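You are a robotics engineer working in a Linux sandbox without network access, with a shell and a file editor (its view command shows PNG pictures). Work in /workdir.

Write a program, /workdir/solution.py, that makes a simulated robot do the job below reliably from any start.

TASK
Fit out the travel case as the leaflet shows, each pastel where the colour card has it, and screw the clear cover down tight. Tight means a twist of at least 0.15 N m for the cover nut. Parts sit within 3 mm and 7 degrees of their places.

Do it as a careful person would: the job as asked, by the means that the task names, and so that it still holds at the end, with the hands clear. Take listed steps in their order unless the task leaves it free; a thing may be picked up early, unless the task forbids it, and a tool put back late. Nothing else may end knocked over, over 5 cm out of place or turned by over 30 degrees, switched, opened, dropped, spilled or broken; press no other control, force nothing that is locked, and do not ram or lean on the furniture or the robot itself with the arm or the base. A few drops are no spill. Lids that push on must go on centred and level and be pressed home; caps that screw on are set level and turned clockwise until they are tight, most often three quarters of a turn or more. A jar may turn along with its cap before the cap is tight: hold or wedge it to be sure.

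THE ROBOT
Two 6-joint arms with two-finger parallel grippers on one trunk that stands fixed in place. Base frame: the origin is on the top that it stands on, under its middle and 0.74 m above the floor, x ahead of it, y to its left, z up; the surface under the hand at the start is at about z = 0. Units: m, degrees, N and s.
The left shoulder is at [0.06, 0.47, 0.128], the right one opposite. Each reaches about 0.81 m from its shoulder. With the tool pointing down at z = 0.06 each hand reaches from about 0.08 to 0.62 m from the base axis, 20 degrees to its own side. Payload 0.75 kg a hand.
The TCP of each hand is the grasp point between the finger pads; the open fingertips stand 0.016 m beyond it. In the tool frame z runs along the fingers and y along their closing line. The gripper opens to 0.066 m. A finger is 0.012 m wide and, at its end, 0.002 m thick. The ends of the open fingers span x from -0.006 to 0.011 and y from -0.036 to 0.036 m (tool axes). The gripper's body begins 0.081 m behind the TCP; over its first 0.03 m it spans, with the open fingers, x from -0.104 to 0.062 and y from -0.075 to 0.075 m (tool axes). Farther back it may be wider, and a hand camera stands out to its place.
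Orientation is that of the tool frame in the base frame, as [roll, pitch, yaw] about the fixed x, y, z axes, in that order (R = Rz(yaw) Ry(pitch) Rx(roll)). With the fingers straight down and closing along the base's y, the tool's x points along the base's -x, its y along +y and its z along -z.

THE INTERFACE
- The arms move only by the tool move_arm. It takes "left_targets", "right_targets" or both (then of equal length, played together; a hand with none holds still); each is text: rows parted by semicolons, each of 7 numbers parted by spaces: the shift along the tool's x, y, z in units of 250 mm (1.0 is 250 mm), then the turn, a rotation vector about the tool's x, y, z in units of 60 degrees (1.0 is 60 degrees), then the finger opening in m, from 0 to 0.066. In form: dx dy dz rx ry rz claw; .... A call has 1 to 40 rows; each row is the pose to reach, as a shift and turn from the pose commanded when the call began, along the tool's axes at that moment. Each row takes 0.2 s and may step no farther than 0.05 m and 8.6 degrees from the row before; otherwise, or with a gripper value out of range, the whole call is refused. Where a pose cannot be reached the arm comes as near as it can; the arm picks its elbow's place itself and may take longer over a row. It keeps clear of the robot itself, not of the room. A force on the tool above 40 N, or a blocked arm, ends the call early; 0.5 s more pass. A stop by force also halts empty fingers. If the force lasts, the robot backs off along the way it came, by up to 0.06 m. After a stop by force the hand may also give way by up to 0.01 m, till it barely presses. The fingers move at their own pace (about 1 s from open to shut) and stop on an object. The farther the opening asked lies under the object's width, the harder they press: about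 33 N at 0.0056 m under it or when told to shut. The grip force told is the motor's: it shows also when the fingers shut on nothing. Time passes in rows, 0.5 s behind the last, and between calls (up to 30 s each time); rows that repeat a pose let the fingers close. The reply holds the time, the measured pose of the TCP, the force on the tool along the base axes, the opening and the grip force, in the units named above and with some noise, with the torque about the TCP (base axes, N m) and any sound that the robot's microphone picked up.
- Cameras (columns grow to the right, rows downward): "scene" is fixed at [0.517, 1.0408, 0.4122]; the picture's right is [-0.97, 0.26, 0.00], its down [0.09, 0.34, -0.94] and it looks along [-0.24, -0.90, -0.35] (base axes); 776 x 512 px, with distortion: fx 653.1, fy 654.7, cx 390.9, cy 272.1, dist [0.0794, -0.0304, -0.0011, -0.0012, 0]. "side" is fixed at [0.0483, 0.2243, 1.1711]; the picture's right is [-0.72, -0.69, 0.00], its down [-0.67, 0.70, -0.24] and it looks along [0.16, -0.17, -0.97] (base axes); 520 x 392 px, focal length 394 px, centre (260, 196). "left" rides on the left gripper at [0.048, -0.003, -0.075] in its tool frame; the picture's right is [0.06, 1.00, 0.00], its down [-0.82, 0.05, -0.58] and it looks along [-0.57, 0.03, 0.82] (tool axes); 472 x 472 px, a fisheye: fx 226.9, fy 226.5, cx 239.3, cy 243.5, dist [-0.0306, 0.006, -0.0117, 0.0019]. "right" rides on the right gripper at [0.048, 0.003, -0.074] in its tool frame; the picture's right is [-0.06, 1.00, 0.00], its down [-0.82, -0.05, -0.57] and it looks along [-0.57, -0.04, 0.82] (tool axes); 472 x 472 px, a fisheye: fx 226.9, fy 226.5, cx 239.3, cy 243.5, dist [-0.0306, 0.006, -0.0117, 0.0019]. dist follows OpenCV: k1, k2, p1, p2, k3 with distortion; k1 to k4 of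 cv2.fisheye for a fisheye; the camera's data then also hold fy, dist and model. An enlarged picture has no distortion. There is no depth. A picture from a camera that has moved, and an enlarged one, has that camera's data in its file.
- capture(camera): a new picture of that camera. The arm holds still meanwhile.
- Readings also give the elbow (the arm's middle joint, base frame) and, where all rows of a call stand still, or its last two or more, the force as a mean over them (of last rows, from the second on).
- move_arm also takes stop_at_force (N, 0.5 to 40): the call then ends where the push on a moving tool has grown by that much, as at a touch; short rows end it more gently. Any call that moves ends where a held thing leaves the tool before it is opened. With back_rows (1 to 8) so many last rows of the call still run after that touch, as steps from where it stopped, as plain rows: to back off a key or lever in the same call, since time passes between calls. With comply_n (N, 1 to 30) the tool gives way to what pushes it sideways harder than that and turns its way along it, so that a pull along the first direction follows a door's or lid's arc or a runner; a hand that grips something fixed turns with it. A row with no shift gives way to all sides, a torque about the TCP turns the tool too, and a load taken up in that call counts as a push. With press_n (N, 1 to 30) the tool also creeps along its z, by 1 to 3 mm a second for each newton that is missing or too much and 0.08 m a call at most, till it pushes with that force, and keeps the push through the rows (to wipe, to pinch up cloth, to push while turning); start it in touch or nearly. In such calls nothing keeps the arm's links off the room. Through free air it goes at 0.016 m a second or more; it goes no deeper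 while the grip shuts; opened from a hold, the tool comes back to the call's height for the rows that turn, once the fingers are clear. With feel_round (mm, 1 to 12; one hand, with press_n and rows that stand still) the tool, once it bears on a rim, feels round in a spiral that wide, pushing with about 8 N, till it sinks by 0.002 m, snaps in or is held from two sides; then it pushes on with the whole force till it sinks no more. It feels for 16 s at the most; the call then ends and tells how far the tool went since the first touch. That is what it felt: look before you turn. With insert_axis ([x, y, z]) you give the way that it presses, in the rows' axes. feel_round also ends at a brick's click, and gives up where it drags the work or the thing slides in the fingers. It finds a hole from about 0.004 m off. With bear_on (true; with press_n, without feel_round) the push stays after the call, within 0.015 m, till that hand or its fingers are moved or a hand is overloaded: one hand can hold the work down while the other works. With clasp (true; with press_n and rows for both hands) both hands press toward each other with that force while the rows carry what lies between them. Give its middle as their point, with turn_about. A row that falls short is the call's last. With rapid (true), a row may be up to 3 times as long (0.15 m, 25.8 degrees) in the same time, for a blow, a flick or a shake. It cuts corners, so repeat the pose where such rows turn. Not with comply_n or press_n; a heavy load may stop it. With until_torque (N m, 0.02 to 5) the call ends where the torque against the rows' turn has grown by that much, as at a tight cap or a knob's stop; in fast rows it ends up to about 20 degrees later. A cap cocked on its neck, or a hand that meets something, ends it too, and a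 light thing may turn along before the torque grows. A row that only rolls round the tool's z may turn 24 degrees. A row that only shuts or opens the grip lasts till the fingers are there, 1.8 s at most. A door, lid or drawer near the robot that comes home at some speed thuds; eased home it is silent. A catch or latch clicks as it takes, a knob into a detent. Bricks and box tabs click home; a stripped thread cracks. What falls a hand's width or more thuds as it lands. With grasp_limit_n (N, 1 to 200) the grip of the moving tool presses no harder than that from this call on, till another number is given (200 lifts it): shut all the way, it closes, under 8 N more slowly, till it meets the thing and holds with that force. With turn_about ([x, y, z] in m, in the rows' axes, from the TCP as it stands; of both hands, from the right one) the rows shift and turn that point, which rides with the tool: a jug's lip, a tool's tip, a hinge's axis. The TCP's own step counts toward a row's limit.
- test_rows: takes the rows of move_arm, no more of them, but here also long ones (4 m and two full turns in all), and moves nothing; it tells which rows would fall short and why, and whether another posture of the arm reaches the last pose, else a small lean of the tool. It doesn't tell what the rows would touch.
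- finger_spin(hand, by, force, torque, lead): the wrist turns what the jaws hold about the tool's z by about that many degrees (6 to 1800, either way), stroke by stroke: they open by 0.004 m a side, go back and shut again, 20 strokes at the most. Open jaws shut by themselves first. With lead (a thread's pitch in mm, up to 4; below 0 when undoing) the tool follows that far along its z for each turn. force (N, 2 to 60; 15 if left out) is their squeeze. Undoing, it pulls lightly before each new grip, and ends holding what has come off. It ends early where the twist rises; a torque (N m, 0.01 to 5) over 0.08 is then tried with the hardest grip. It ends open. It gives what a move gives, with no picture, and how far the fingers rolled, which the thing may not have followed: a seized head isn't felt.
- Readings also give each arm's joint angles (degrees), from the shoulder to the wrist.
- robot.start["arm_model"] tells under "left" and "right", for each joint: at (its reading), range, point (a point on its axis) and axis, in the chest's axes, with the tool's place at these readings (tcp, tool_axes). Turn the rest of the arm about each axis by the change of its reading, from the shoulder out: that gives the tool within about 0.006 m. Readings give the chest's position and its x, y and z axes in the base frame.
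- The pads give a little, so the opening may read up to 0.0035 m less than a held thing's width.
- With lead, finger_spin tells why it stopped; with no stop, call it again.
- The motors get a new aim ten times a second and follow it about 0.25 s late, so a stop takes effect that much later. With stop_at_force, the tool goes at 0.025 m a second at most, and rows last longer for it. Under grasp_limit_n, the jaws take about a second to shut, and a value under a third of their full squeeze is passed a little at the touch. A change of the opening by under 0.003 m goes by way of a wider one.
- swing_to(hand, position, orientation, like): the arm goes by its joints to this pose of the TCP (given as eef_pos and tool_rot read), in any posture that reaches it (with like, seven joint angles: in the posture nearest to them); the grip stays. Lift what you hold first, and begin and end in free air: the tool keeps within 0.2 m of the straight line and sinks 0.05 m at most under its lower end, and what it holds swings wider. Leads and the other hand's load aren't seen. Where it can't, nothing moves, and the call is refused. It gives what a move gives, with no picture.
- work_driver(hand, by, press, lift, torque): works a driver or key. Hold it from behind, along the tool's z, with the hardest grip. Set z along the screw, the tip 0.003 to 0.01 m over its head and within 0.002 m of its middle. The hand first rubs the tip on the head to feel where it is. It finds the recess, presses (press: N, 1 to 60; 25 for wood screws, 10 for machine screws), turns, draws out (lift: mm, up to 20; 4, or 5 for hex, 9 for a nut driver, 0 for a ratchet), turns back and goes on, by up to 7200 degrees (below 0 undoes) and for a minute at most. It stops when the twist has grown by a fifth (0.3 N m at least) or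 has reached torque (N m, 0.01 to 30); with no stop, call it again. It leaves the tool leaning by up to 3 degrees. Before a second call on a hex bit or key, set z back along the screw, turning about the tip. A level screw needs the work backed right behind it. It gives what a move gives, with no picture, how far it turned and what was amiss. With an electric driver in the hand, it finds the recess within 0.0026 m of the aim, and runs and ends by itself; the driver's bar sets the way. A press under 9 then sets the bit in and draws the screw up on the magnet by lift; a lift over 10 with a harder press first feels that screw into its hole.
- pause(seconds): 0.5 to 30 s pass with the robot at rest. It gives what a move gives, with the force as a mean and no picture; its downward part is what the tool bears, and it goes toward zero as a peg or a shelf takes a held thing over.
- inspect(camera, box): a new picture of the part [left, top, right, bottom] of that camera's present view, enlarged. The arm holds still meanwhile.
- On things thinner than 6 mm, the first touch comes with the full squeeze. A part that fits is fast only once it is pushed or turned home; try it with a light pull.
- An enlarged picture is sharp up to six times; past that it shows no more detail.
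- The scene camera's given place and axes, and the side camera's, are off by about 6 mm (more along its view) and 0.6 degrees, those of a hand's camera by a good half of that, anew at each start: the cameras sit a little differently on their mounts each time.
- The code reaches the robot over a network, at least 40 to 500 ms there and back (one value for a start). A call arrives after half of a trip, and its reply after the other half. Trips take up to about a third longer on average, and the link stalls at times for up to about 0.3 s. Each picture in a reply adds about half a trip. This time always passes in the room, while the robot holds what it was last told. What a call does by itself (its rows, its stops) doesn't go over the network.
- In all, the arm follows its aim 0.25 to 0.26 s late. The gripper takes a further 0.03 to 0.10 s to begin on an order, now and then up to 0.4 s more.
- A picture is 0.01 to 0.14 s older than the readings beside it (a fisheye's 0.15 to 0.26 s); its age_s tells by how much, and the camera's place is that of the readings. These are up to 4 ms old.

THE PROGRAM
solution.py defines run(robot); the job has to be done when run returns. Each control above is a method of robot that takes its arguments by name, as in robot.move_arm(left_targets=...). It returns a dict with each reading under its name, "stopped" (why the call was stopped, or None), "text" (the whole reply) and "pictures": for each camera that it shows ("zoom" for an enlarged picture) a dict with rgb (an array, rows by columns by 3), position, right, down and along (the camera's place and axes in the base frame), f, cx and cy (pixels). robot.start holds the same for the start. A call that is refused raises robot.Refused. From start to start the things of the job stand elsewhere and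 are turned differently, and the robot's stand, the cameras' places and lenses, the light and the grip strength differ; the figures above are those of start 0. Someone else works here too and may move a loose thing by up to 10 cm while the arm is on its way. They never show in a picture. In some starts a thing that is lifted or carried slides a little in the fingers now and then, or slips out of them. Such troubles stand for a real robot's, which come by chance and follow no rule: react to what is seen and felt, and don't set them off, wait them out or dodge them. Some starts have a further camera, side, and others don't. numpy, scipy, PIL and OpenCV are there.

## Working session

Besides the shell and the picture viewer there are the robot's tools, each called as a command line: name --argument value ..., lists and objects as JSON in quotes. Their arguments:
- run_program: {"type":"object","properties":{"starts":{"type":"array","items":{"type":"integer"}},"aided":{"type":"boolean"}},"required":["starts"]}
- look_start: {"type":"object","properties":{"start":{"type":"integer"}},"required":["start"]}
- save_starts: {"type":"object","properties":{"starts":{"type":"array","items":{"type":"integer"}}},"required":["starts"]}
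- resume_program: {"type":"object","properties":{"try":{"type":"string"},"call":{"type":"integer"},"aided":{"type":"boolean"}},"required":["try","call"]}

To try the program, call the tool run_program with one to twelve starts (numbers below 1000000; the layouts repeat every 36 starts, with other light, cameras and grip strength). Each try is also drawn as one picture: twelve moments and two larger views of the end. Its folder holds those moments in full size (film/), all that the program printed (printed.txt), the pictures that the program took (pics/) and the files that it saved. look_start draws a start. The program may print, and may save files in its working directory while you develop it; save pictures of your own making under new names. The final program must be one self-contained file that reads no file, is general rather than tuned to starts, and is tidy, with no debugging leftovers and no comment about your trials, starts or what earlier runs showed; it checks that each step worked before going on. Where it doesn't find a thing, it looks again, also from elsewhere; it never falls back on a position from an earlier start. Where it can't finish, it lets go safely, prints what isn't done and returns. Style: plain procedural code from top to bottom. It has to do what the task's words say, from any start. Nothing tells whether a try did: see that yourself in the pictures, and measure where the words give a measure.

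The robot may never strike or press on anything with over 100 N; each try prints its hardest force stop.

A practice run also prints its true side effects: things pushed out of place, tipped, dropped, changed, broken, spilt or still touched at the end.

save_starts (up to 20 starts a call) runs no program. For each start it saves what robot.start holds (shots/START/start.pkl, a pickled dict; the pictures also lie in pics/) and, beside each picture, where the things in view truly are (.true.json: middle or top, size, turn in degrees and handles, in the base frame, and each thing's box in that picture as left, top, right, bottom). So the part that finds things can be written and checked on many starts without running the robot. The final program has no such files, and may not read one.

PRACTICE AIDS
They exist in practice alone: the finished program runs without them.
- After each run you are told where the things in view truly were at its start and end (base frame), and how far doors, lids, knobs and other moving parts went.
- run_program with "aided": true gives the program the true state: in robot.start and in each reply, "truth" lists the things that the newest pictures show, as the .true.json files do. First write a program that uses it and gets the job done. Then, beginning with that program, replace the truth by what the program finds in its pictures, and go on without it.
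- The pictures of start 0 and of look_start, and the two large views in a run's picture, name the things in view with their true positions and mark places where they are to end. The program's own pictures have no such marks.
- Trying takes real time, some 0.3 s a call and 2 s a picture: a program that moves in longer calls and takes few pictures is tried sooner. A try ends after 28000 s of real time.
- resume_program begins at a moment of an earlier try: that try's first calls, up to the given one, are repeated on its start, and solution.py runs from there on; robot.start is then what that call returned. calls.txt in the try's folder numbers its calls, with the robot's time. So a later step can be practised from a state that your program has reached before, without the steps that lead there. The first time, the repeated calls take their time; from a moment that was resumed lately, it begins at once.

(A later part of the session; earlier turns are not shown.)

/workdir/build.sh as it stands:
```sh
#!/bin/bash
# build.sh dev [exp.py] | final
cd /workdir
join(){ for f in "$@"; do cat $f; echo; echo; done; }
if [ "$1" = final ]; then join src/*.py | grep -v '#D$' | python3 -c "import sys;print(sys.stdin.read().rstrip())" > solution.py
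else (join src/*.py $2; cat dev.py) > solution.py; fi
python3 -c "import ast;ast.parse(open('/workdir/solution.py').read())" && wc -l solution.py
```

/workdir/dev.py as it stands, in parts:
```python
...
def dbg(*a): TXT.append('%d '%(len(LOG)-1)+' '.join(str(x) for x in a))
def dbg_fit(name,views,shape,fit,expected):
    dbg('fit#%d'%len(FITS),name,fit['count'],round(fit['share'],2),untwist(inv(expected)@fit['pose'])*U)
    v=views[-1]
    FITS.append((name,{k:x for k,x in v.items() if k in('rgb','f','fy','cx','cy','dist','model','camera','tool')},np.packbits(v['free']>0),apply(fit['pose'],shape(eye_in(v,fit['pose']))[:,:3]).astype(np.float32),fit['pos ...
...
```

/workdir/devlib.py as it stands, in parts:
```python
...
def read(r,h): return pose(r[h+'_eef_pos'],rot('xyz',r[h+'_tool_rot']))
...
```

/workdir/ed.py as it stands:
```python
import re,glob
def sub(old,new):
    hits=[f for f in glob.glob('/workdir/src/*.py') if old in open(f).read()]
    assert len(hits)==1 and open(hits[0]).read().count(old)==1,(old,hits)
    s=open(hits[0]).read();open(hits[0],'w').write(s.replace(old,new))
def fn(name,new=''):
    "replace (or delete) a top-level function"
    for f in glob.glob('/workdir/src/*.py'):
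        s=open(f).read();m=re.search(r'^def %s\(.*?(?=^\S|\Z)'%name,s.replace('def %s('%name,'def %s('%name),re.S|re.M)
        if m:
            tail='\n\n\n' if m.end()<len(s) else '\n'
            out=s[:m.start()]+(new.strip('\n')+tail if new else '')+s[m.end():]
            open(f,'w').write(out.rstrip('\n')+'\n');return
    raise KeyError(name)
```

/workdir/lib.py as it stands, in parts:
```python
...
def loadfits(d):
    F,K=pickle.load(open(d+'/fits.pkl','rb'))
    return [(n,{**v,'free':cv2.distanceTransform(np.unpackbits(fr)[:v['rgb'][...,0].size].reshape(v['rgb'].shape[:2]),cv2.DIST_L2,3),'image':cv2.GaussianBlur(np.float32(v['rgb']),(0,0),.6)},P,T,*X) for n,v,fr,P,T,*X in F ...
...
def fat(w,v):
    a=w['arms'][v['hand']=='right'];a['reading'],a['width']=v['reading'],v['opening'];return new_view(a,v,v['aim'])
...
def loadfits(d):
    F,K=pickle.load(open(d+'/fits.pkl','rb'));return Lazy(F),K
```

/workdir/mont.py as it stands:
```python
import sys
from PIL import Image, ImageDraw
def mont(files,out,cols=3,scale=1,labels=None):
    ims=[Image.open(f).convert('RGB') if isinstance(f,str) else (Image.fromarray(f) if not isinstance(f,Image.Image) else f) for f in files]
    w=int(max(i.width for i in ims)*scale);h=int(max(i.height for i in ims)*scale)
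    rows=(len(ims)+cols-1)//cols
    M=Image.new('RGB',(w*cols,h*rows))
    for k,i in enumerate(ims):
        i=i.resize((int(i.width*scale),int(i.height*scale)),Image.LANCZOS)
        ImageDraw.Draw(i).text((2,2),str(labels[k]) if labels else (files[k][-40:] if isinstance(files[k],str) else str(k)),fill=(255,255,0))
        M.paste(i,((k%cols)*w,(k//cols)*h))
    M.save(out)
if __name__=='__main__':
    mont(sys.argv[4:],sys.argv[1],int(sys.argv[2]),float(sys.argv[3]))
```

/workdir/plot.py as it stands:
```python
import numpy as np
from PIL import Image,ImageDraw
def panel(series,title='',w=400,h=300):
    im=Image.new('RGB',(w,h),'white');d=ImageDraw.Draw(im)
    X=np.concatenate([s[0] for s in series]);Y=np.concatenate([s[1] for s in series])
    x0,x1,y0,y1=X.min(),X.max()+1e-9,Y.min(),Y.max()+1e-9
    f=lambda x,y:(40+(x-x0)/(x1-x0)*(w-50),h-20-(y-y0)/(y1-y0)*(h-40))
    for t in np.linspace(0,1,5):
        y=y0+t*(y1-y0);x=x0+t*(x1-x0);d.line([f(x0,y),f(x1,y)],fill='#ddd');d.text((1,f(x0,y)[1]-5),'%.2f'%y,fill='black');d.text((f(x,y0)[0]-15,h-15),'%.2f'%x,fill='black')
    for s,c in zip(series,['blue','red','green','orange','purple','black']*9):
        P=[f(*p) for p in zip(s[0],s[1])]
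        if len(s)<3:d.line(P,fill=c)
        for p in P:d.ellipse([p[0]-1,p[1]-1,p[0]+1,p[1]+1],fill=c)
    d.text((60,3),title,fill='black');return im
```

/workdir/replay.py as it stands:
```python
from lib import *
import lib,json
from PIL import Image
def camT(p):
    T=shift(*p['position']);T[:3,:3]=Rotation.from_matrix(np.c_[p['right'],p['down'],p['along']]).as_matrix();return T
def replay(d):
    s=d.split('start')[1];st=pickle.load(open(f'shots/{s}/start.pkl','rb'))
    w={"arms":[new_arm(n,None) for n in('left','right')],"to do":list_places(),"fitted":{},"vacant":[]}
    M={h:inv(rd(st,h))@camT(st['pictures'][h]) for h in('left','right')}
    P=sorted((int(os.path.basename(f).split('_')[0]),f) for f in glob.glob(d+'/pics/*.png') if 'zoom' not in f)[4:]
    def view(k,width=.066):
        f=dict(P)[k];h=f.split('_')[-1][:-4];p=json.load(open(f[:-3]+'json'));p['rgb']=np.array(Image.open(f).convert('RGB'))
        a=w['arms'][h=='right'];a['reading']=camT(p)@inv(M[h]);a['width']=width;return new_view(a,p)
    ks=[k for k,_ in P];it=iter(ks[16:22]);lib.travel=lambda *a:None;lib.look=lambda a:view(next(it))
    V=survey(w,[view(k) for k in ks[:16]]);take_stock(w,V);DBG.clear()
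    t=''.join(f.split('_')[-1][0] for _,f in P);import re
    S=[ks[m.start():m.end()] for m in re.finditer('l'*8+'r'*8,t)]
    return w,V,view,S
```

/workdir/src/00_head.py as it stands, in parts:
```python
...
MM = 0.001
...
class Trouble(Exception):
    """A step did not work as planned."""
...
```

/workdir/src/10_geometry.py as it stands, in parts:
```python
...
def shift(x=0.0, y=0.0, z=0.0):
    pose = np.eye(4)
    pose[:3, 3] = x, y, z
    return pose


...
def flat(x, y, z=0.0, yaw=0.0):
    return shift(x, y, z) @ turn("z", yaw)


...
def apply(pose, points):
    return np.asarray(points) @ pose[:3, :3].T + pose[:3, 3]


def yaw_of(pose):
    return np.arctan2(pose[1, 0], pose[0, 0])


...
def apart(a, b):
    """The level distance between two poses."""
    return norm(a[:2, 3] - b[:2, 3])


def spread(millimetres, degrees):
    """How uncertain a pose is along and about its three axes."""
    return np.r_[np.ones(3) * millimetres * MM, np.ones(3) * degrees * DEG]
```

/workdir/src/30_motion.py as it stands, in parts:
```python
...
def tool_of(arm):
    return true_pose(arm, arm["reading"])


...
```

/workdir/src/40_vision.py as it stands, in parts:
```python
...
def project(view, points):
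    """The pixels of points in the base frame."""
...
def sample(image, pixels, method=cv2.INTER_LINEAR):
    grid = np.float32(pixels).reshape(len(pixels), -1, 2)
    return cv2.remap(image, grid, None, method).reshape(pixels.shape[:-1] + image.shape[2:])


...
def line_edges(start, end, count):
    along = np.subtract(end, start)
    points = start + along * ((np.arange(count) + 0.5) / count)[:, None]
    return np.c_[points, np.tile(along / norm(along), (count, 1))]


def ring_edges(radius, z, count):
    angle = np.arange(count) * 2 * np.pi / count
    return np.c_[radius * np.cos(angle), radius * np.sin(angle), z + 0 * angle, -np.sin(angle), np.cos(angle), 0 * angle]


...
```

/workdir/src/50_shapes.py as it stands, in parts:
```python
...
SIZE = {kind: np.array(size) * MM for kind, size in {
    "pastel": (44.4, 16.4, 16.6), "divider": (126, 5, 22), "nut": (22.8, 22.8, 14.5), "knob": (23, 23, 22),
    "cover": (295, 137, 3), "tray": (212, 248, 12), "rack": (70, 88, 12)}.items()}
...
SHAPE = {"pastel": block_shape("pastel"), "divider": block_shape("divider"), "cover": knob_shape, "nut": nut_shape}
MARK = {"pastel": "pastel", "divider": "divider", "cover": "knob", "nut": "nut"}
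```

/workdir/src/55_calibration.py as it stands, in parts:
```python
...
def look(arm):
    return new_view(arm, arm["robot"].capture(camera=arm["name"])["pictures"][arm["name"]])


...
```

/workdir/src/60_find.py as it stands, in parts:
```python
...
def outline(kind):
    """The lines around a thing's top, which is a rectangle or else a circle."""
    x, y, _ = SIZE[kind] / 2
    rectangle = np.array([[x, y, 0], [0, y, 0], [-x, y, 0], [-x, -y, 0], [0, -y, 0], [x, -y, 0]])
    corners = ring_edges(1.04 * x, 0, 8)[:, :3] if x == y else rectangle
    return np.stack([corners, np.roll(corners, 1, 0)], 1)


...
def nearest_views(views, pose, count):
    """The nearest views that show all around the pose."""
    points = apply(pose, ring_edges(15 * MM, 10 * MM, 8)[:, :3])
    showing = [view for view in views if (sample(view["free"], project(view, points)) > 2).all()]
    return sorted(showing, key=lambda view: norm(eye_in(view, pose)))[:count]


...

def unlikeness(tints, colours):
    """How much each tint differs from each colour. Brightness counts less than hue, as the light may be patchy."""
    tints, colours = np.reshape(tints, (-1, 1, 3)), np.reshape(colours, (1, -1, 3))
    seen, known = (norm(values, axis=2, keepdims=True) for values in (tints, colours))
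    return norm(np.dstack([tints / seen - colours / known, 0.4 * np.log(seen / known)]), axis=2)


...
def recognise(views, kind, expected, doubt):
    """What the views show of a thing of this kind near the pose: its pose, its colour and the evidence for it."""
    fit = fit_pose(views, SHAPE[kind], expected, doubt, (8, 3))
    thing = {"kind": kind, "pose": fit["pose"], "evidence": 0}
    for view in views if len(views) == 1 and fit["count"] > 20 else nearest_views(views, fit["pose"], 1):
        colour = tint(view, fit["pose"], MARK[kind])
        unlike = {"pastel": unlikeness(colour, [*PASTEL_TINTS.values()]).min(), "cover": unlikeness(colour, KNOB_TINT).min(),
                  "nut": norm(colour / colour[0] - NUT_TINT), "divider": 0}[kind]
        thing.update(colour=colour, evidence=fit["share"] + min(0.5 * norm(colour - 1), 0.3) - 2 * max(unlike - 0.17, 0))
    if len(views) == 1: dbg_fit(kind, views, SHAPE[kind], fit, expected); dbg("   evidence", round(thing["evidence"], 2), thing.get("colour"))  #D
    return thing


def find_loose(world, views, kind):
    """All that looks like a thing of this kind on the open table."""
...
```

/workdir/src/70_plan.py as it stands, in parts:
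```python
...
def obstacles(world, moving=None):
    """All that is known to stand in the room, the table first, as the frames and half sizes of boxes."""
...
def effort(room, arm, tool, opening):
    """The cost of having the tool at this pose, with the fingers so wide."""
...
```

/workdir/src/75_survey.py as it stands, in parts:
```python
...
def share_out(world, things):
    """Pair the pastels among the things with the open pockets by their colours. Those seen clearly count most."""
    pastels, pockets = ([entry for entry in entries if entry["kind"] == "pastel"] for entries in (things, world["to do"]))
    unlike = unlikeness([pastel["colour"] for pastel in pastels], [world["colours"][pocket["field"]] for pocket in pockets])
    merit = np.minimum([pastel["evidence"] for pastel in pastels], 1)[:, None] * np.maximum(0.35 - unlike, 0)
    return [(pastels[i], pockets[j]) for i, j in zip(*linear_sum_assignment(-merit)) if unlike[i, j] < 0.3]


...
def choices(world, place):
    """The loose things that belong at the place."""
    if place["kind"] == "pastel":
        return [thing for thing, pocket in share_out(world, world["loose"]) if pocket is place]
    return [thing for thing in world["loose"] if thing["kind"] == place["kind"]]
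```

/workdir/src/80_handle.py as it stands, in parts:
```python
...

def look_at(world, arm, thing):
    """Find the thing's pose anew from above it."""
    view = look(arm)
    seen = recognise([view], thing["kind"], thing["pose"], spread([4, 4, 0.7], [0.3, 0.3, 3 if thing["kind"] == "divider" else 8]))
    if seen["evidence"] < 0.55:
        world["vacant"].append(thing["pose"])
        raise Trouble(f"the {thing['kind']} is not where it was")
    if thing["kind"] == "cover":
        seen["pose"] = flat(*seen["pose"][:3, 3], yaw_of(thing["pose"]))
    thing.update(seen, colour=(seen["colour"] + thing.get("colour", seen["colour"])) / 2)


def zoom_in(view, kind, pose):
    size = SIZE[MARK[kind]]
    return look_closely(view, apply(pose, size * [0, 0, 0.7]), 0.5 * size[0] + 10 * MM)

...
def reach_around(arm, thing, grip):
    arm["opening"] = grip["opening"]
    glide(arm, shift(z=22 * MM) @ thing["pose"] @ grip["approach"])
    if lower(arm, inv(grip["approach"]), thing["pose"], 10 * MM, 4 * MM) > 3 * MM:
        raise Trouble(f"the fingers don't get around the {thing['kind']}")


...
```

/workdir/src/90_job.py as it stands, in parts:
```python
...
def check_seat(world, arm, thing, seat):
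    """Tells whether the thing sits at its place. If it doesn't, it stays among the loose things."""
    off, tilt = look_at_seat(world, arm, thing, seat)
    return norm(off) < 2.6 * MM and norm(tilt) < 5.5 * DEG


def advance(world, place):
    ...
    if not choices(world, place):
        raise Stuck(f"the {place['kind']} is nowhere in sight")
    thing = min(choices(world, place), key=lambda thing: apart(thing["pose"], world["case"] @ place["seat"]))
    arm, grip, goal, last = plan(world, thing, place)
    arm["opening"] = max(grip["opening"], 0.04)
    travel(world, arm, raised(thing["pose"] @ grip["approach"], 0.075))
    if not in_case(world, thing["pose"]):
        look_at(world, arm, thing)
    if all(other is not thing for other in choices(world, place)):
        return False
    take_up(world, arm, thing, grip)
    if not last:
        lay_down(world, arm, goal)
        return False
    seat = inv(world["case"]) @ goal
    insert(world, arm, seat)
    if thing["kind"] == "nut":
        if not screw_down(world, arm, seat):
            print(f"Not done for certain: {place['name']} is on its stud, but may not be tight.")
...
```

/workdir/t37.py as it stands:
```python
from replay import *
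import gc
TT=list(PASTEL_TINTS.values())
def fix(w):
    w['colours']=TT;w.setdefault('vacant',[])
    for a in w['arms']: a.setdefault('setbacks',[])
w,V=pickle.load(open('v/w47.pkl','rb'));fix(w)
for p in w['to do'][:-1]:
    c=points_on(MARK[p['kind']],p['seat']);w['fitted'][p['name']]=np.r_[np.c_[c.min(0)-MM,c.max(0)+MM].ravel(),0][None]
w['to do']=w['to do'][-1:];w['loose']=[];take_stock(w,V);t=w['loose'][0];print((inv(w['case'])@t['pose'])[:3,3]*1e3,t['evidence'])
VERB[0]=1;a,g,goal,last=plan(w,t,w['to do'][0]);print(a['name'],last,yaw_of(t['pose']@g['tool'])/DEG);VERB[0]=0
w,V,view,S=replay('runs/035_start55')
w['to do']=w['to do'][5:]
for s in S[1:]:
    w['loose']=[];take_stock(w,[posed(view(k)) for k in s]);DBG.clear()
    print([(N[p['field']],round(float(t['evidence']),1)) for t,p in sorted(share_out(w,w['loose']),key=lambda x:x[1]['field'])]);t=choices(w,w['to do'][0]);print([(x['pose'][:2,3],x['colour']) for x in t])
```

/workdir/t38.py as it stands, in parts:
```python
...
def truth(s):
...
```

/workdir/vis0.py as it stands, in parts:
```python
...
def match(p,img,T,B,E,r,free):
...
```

View /workdir/v/a.png

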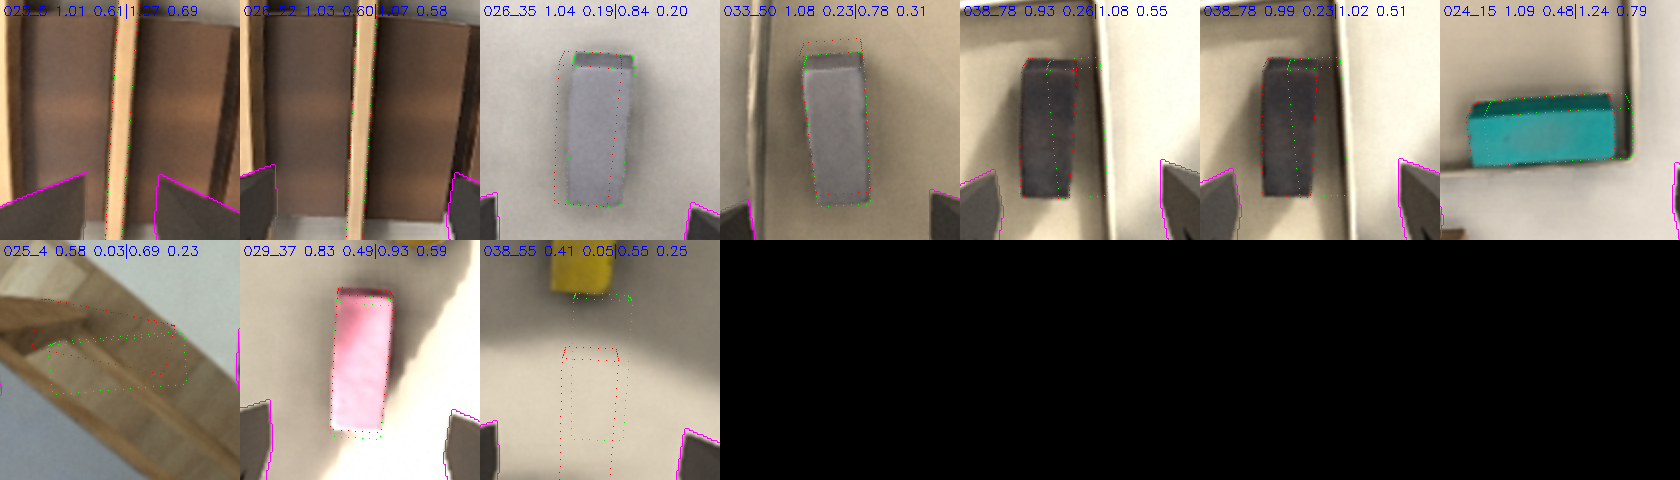

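```bash
cd /workdir && cat > t42.py <<'E'
from lib import *
import lib,gc,json
exec(open('t38.py').read().split('card=[]')[0])
def standing_out(view, kind, pose, g=3):
    size = SIZE[MARK[kind]]
    points = np.concatenate([line_edges(*line, 8)[:, :3] for line in outline(MARK[kind])]) + size * [0, 0, 1]
    inner, outer = (np.log(sample(view["image"], project(view, apply(pose, points * (1 + [gap, gap, 0] / size)))) + 10) for gap in (-g * MM, g * MM))
    within, beyond = (norm(colours - np.median(inner, 0), axis=1) for colours in (inner, outer))
    return np.mean((beyond - within) / (beyond + within + 0.05))
ds=sorted(glob.glob('runs/02[469]_*')+glob.glob('runs/03[348]_*'))[int(sys.argv[1])::2];out=[]
for d in ds:
    try: F,K=loadfits(d);w,V=K['stock'][0]
    except Exception as e: continue
    del F,K;gc.collect();DBG.clear()
    V=[fat(w,v) for v in V];tr=truth(int(d.split('start')[1]))
    for kind in('pastel','nut','cover'):
        T=sorted(find_loose(w,V,kind),key=lambda t:-t['evidence']);P=np.array([tr[n][:2] for n in (N if kind=='pastel' else ['clear'])])
        for r,t in enumerate(T):
            if any(apart(t['pose'],u['pose'])<.017 for u in T[:r]): continue
            real=r<2 and t['evidence']>.8 if kind=='nut' else norm(P-t['pose'][:2,3],axis=1).min()<.016
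            vs=nearest_views(V,t['pose'],2)
            out.append((d,kind,real,t['evidence'],[standing_out(vs[0],kind,t['pose'],g) for g in (3,5)],t['pose'][:2,3],t.get('colour')))
pickle.dump(out,open(f'v/sv{sys.argv[1]}.pkl','wb'))
E
export OMP_NUM_THREADS=1; (timeout 560 python3 t42.py 0 &  timeout 560 python3 t42.py 1; wait); cat > t43.py <<'E'
from lib import *
O=pickle.load(open('v/sv0.pkl','rb'))+pickle.load(open('v/sv1.pkl','rb'))
for k in('pastel','nut','cover'):
    for nm,f in (('ev',lambda o:o[3]),('so3',lambda o:o[4][0]),('so5',lambda o:o[4][1]),('ev+so3',lambda o:o[3]+o[4][0]),('ev+so5',lambda o:o[3]+o[4][1])):
        a=np.sort([f(o) for o in O if o[1]==k and o[2]]);b=np.sort([f(o) for o in O if o[1]==k and not o[2]])
        print(k,nm,len(a),a[:6],round(np.median(a),2),'|',len(b),b[::-1][:6],round(np.median(b),2))
E
python3 t43.py
```

```text
pastel ev 771 [0.54 0.6  0.65 0.67 0.71 0.78] 1.52 | 129 [0.93 0.9  0.9  0.9  0.89 0.88] 0.58
pastel so3 771 [0.1  0.2  0.2  0.23 0.23 0.24] 0.61 | 129 [0.47 0.46 0.45 0.45 0.44 0.41] 0.13
pastel so5 771 [0.21 0.31 0.36 0.42 0.44 0.46] 0.75 | 129 [0.59 0.56 0.55 0.54 0.54 0.53] 0.22
pastel ev+so3 771 [0.7  0.77 0.87 0.89 1.   1.16] 2.12 | 129 [1.17 1.1  1.09 1.06 1.06 1.04] 0.75
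pastel ev+so5 771 [0.8  0.96 0.98 1.09 1.14 1.27] 2.26 | 129 [1.25 1.22 1.21 1.19 1.18 1.15] 0.81
nut ev 127 [0.87 0.88 0.94 0.94 0.95 0.98] 1.57 | 112 [1.09 1.04 1.03 1.02 1.02 0.99] 0.69
nut so3 127 [0.29 0.3  0.34 0.35 0.38 0.44] 0.61 | 112 [0.8  0.78 0.78 0.78 0.75 0.75] 0.5
nut so5 127 [0.43 0.44 0.51 0.53 0.56 0.57] 0.77 | 112 [0.87 0.85 0.85 0.84 0.84 0.84] 0.67
nut ev+so3 127 [1.52 1.53 1.55 1.61 1.65 1.66] 2.17 | 112 [1.77 1.76 1.73 1.72 1.71 1.71] 1.22
nut ev+so5 127 [1.58 1.62 1.64 1.7  1.74 1.77] 2.33 | 112 [1.87 1.86 1.84 1.84 1.82 1.8 ] 1.37
cover ev 64 [1.19 1.24 1.42 1.45 1.45 1.45] 1.59 | 114 [1.31 1.27 1.27 1.25 1.24 1.22] 0.88
cover so3 64 [0.38 0.42 0.46 0.47 0.51 0.52] 0.67 | 114 [0.79 0.79 0.78 0.77 0.76 0.76] 0.45
cover so5 64 [0.6  0.62 0.63 0.66 0.7  0.71] 0.79 | 114 [0.88 0.87 0.87 0.87 0.86 0.86] 0.67
cover ev+so3 64 [1.66 1.83 1.91 1.94 1.95 1.99] 2.26 | 114 [1.94 1.94 1.93 1.92 1.89 1.85] 1.38
cover ev+so5 64 [1.89 2.05 2.05 2.11 2.18 2.19] 2.38 | 114 [2.1  2.06 2.05 2.03 2.01 2.01] 1.56
```

```bash
cd /workdir && python3 - <<'E'
import glob,re,numpy as np
np.set_printoptions(precision=2,suppress=True,linewidth=200)
R={}
for f in sorted(glob.glob('runs/029*/dbg.txt')+glob.glob('runs/03[38]*/dbg.txt')):
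    for l in open(f):
        m=re.match(r'(\d+) SEAT (\w+) (\S+) \[(.*)\]',l)
        if m: R.setdefault(m[2],[]).append((f[5:-8],m[1],float(m[3]),np.array(m[4].split(),float)))
for k,v in R.items():
    print(k,len(v),'share min',sorted(x[2] for x in v)[:3])
    for x in sorted(v,key=lambda x:-np.linalg.norm(x[3][:3]))[:8]: print('  ',*x)
E
```

```text
divider 113 share min [0.9, 0.9, 0.91]
   029_start41 86 0.91 [ 0.87  0.28  9.1  -0.1  -5.73 -0.02]
   038_start82 163 0.99 [ 0.63  0.19  7.64  0.76 -4.31  0.13]
   038_start47 166 0.95 [-4.76 -0.15  1.93 -1.24 -0.14 -0.14]
   038_start84 128 0.94 [ 0.69  0.18  4.98 -0.03 -4.1  -0.06]
   033_start52 128 1.0 [-1.02  0.27  4.58 -0.14  3.4  -0.09]
   033_start52 212 0.95 [-0.23 -0.23  2.33 -0.7  -0.3  -0.1 ]
   029_start41 214 0.92 [ 0.49  0.29  2.18  0.02 -0.53 -0.21]
   029_start49 166 0.97 [ 0.59 -0.7   2.05 -0.96 -0.46 -0.03]
pastel 433 share min [0.57, 0.58, 0.6]
   029_start41 683 0.58 [ 4.08  0.82  3.71 -0.42 -8.2   0.07]
   038_start56 556 0.63 [ 1.08 -1.94 -0.6  -0.46 -0.31  0.4 ]
   029_start42 576 0.73 [-0.47  1.13  1.88 -0.15 -0.72 -0.07]
   029_start36 614 0.67 [-0.78  0.97  1.64 -0.38 -0.14  0.14]
   038_start78 656 0.68 [ 0.44  1.86 -0.33  0.32  0.29  0.49]
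   038_start61 609 0.77 [-0.17 -1.87 -0.25  0.35 -0.54 -0.01]
   033_start67 262 0.85 [-1.58 -0.8   0.62 -0.69 -0.21 -0.52]
   033_start51 640 0.7 [-1.19  1.37 -0.26  0.51 -0.02  0.47]
cover 37 share min [0.64, 0.64, 0.66]
   038_start79 687 0.84 [-1.66 -2.02  0.26 -0.3  -0.43 -0.13]
   038_start78 748 0.64 [ 0.98  0.06  1.81  0.72 -0.43 -0.08]
   033_start52 759 0.85 [-1.16 -1.21  0.38 -0.47 -0.8   0.13]
   033_start53 670 0.82 [-1.22 -1.08 -0.22 -0.29 -0.05 -0.29]
   033_start62 741 0.91 [ 1.39  0.48 -0.04  0.25  0.16 -0.25]
   033_start67 727 0.76 [-0.81 -1.22  0.12 -0.36 -0.61  0.14]
   033_start60 702 0.66 [-0.75 -1.19 -0.28 -0.1  -0.33  0.13]
   033_start70 725 0.64 [-0.96 -0.66 -0.83 -0.25  0.27 -0.05]
nut 72 share min [0.69, 0.71, 0.71]
   033_start50 1040 0.76 [-1.49  0.03  1.96 -0.13  0.34 -0.01]
   038_start82 857 0.75 [-0.13  1.91  1.33 -0.72 -1.02 -0.01]
   033_start50 953 0.69 [ 1.33  0.99  1.58 -0.04  0.27  0.01]
   038_start56 815 0.81 [-1.09 -1.23  1.57 -0.26 -0.55 -0.01]
   038_start85 847 0.8 [ 1.68  0.77  1.23 -0.52  0.51  0.01]
   029_start44 890 0.82 [-1.22 -1.15  1.45 -0.31 -0.16  0.  ]
   038_start85 965 0.8 [0.49 2.05 0.21 0.06 0.05 0.04]
   029_start40 1049 0.87 [ 0.8   0.93  1.7  -0.35  0.86  0.02]
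```

```bash
cd /workdir && cp -r src old/src_run038 && cat > e2.py <<'E'
from ed import *
sub('''def unlikeness(tints, colours):''','''def contrast(view, pose, kind):
    """How well the outline of a thing's top parts one even colour from others, from -1 to 1."""
    points = np.concatenate([line_edges(*line, 8)[:, :3] for line in outline(kind)]) + SIZE[kind] * [0, 0, 1]
    rims = [apply(pose, points * (1 + [gap, gap, 0] / SIZE[kind])) for gap in (-4 * MM, 4 * MM)]
    inner, outer = (np.log(sample(view["image"], project(view, rim)) + 10) for rim in rims)
    within, beyond = (norm(colours - np.median(inner, 0), axis=1) for colours in (inner, outer))
    return np.mean((beyond - within) / (beyond + within + 0.05))


def unlikeness(tints, colours):''')
sub('''        thing.update(colour=colour, evidence=fit["share"] + min(0.5 * norm(colour - 1), 0.3) - 2 * max(unlike - 0.17, 0))''',
'''        distinct = contrast(view, fit["pose"], MARK[kind]) + min(0.5 * norm(colour - 1) - 0.3, 0)
        thing.update(colour=colour, evidence=fit["share"] + distinct - 2 * max(unlike - 0.17, 0))''')
sub('for pastel in pastels], 1)[:, None]','for pastel in pastels], 1.3)[:, None]')
fn('look_at','''
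def look_at(world, arm, thing):
    """Find the thing's pose anew from above it."""
    view, kind = look(arm), thing["kind"]
    doubt = spread([4, 4, 0.7], [0.3, 0.3, 3 if kind == "divider" else 8])
    guesses = [(0, 0)] if kind == "divider" else [(0, 0), *ring_edges(8 * MM, 0, 4)[:, :2]]
    seen = max((recognise([view], kind, thing["pose"] @ shift(*guess), doubt) for guess in guesses), key=lambda seen: seen["evidence"])
    dbg_fit(kind, [view], SHAPE[kind], {"count": 0, "share": seen["evidence"], "pose": seen["pose"]}, thing["pose"]); dbg("   colour", seen.get("colour"))  #D
    if seen["evidence"] < 0.6:
        world["vacant"].append(thing["pose"])
        raise Trouble(f"the {kind} is not where it was")
    if kind == "cover":
        seen["pose"] = flat(*seen["pose"][:3, 3], yaw_of(thing["pose"]))
    thing.update(seen, colour=(seen["colour"] + thing.get("colour", seen["colour"])) / 2)
''')
sub('''    if len(views) == 1: dbg_fit(kind, views, SHAPE[kind], fit, expected); dbg("   evidence", round(thing["evidence"], 2), thing.get("colour"))  #D
''','')
sub('''10 * MM, 4 * MM) > 3 * MM:
''','''10 * MM, 4 * MM) > 3 * MM:
        arm["setbacks"].append(tool_of(arm))
''')
sub('''    if all(other is not thing for other in choices(world, place)):
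        return False
''','''    blocked = effort(obstacles(world, thing), arm, thing["pose"] @ grip["approach"], grip["opening"]) == np.inf
    if blocked or all(other is not thing for other in choices(world, place)):
        dbg("TROUBLE plan anew", blocked)  #D
        return False
''')
sub('return norm(off) < 2.6 * MM and','return norm(off * [0.6, 0.6, 1]) < 2.6 * MM and')
E
python3 e2.py && ./build.sh dev && python3 t37.py 2>&1 | cut -c1-200 | head -7
```

```text
1615 solution.py
[-91.16  55.51   0.32] 1.9853871
PLAN nut 2 16.9 1.3
left False 150.09878754012968
[('yellow', 1.7), ('blue', 1.9), ('purple', 1.9), ('pink', 1.5), ('brown', 1.9), ('green', 2.1), ('teal', 1.9), ('black', 2.1), ('grey', 1.9), ('white', 1.9)]
[(array([0.09, 0.12]), array([1.61, 1.51, 0.54], dtype=float32))]
[('yellow', 1.8), ('blue', 2.1), ('purple', 1.8), ('pink', 1.4), ('brown', 1.7), ('green', 1.9), ('teal', 1.8), ('black', 1.9), ('grey', 1.8), ('white', 1.9)]
[(array([0.09, 0.13]), array([1.6 , 1.5 , 0.53], dtype=float32))]
```

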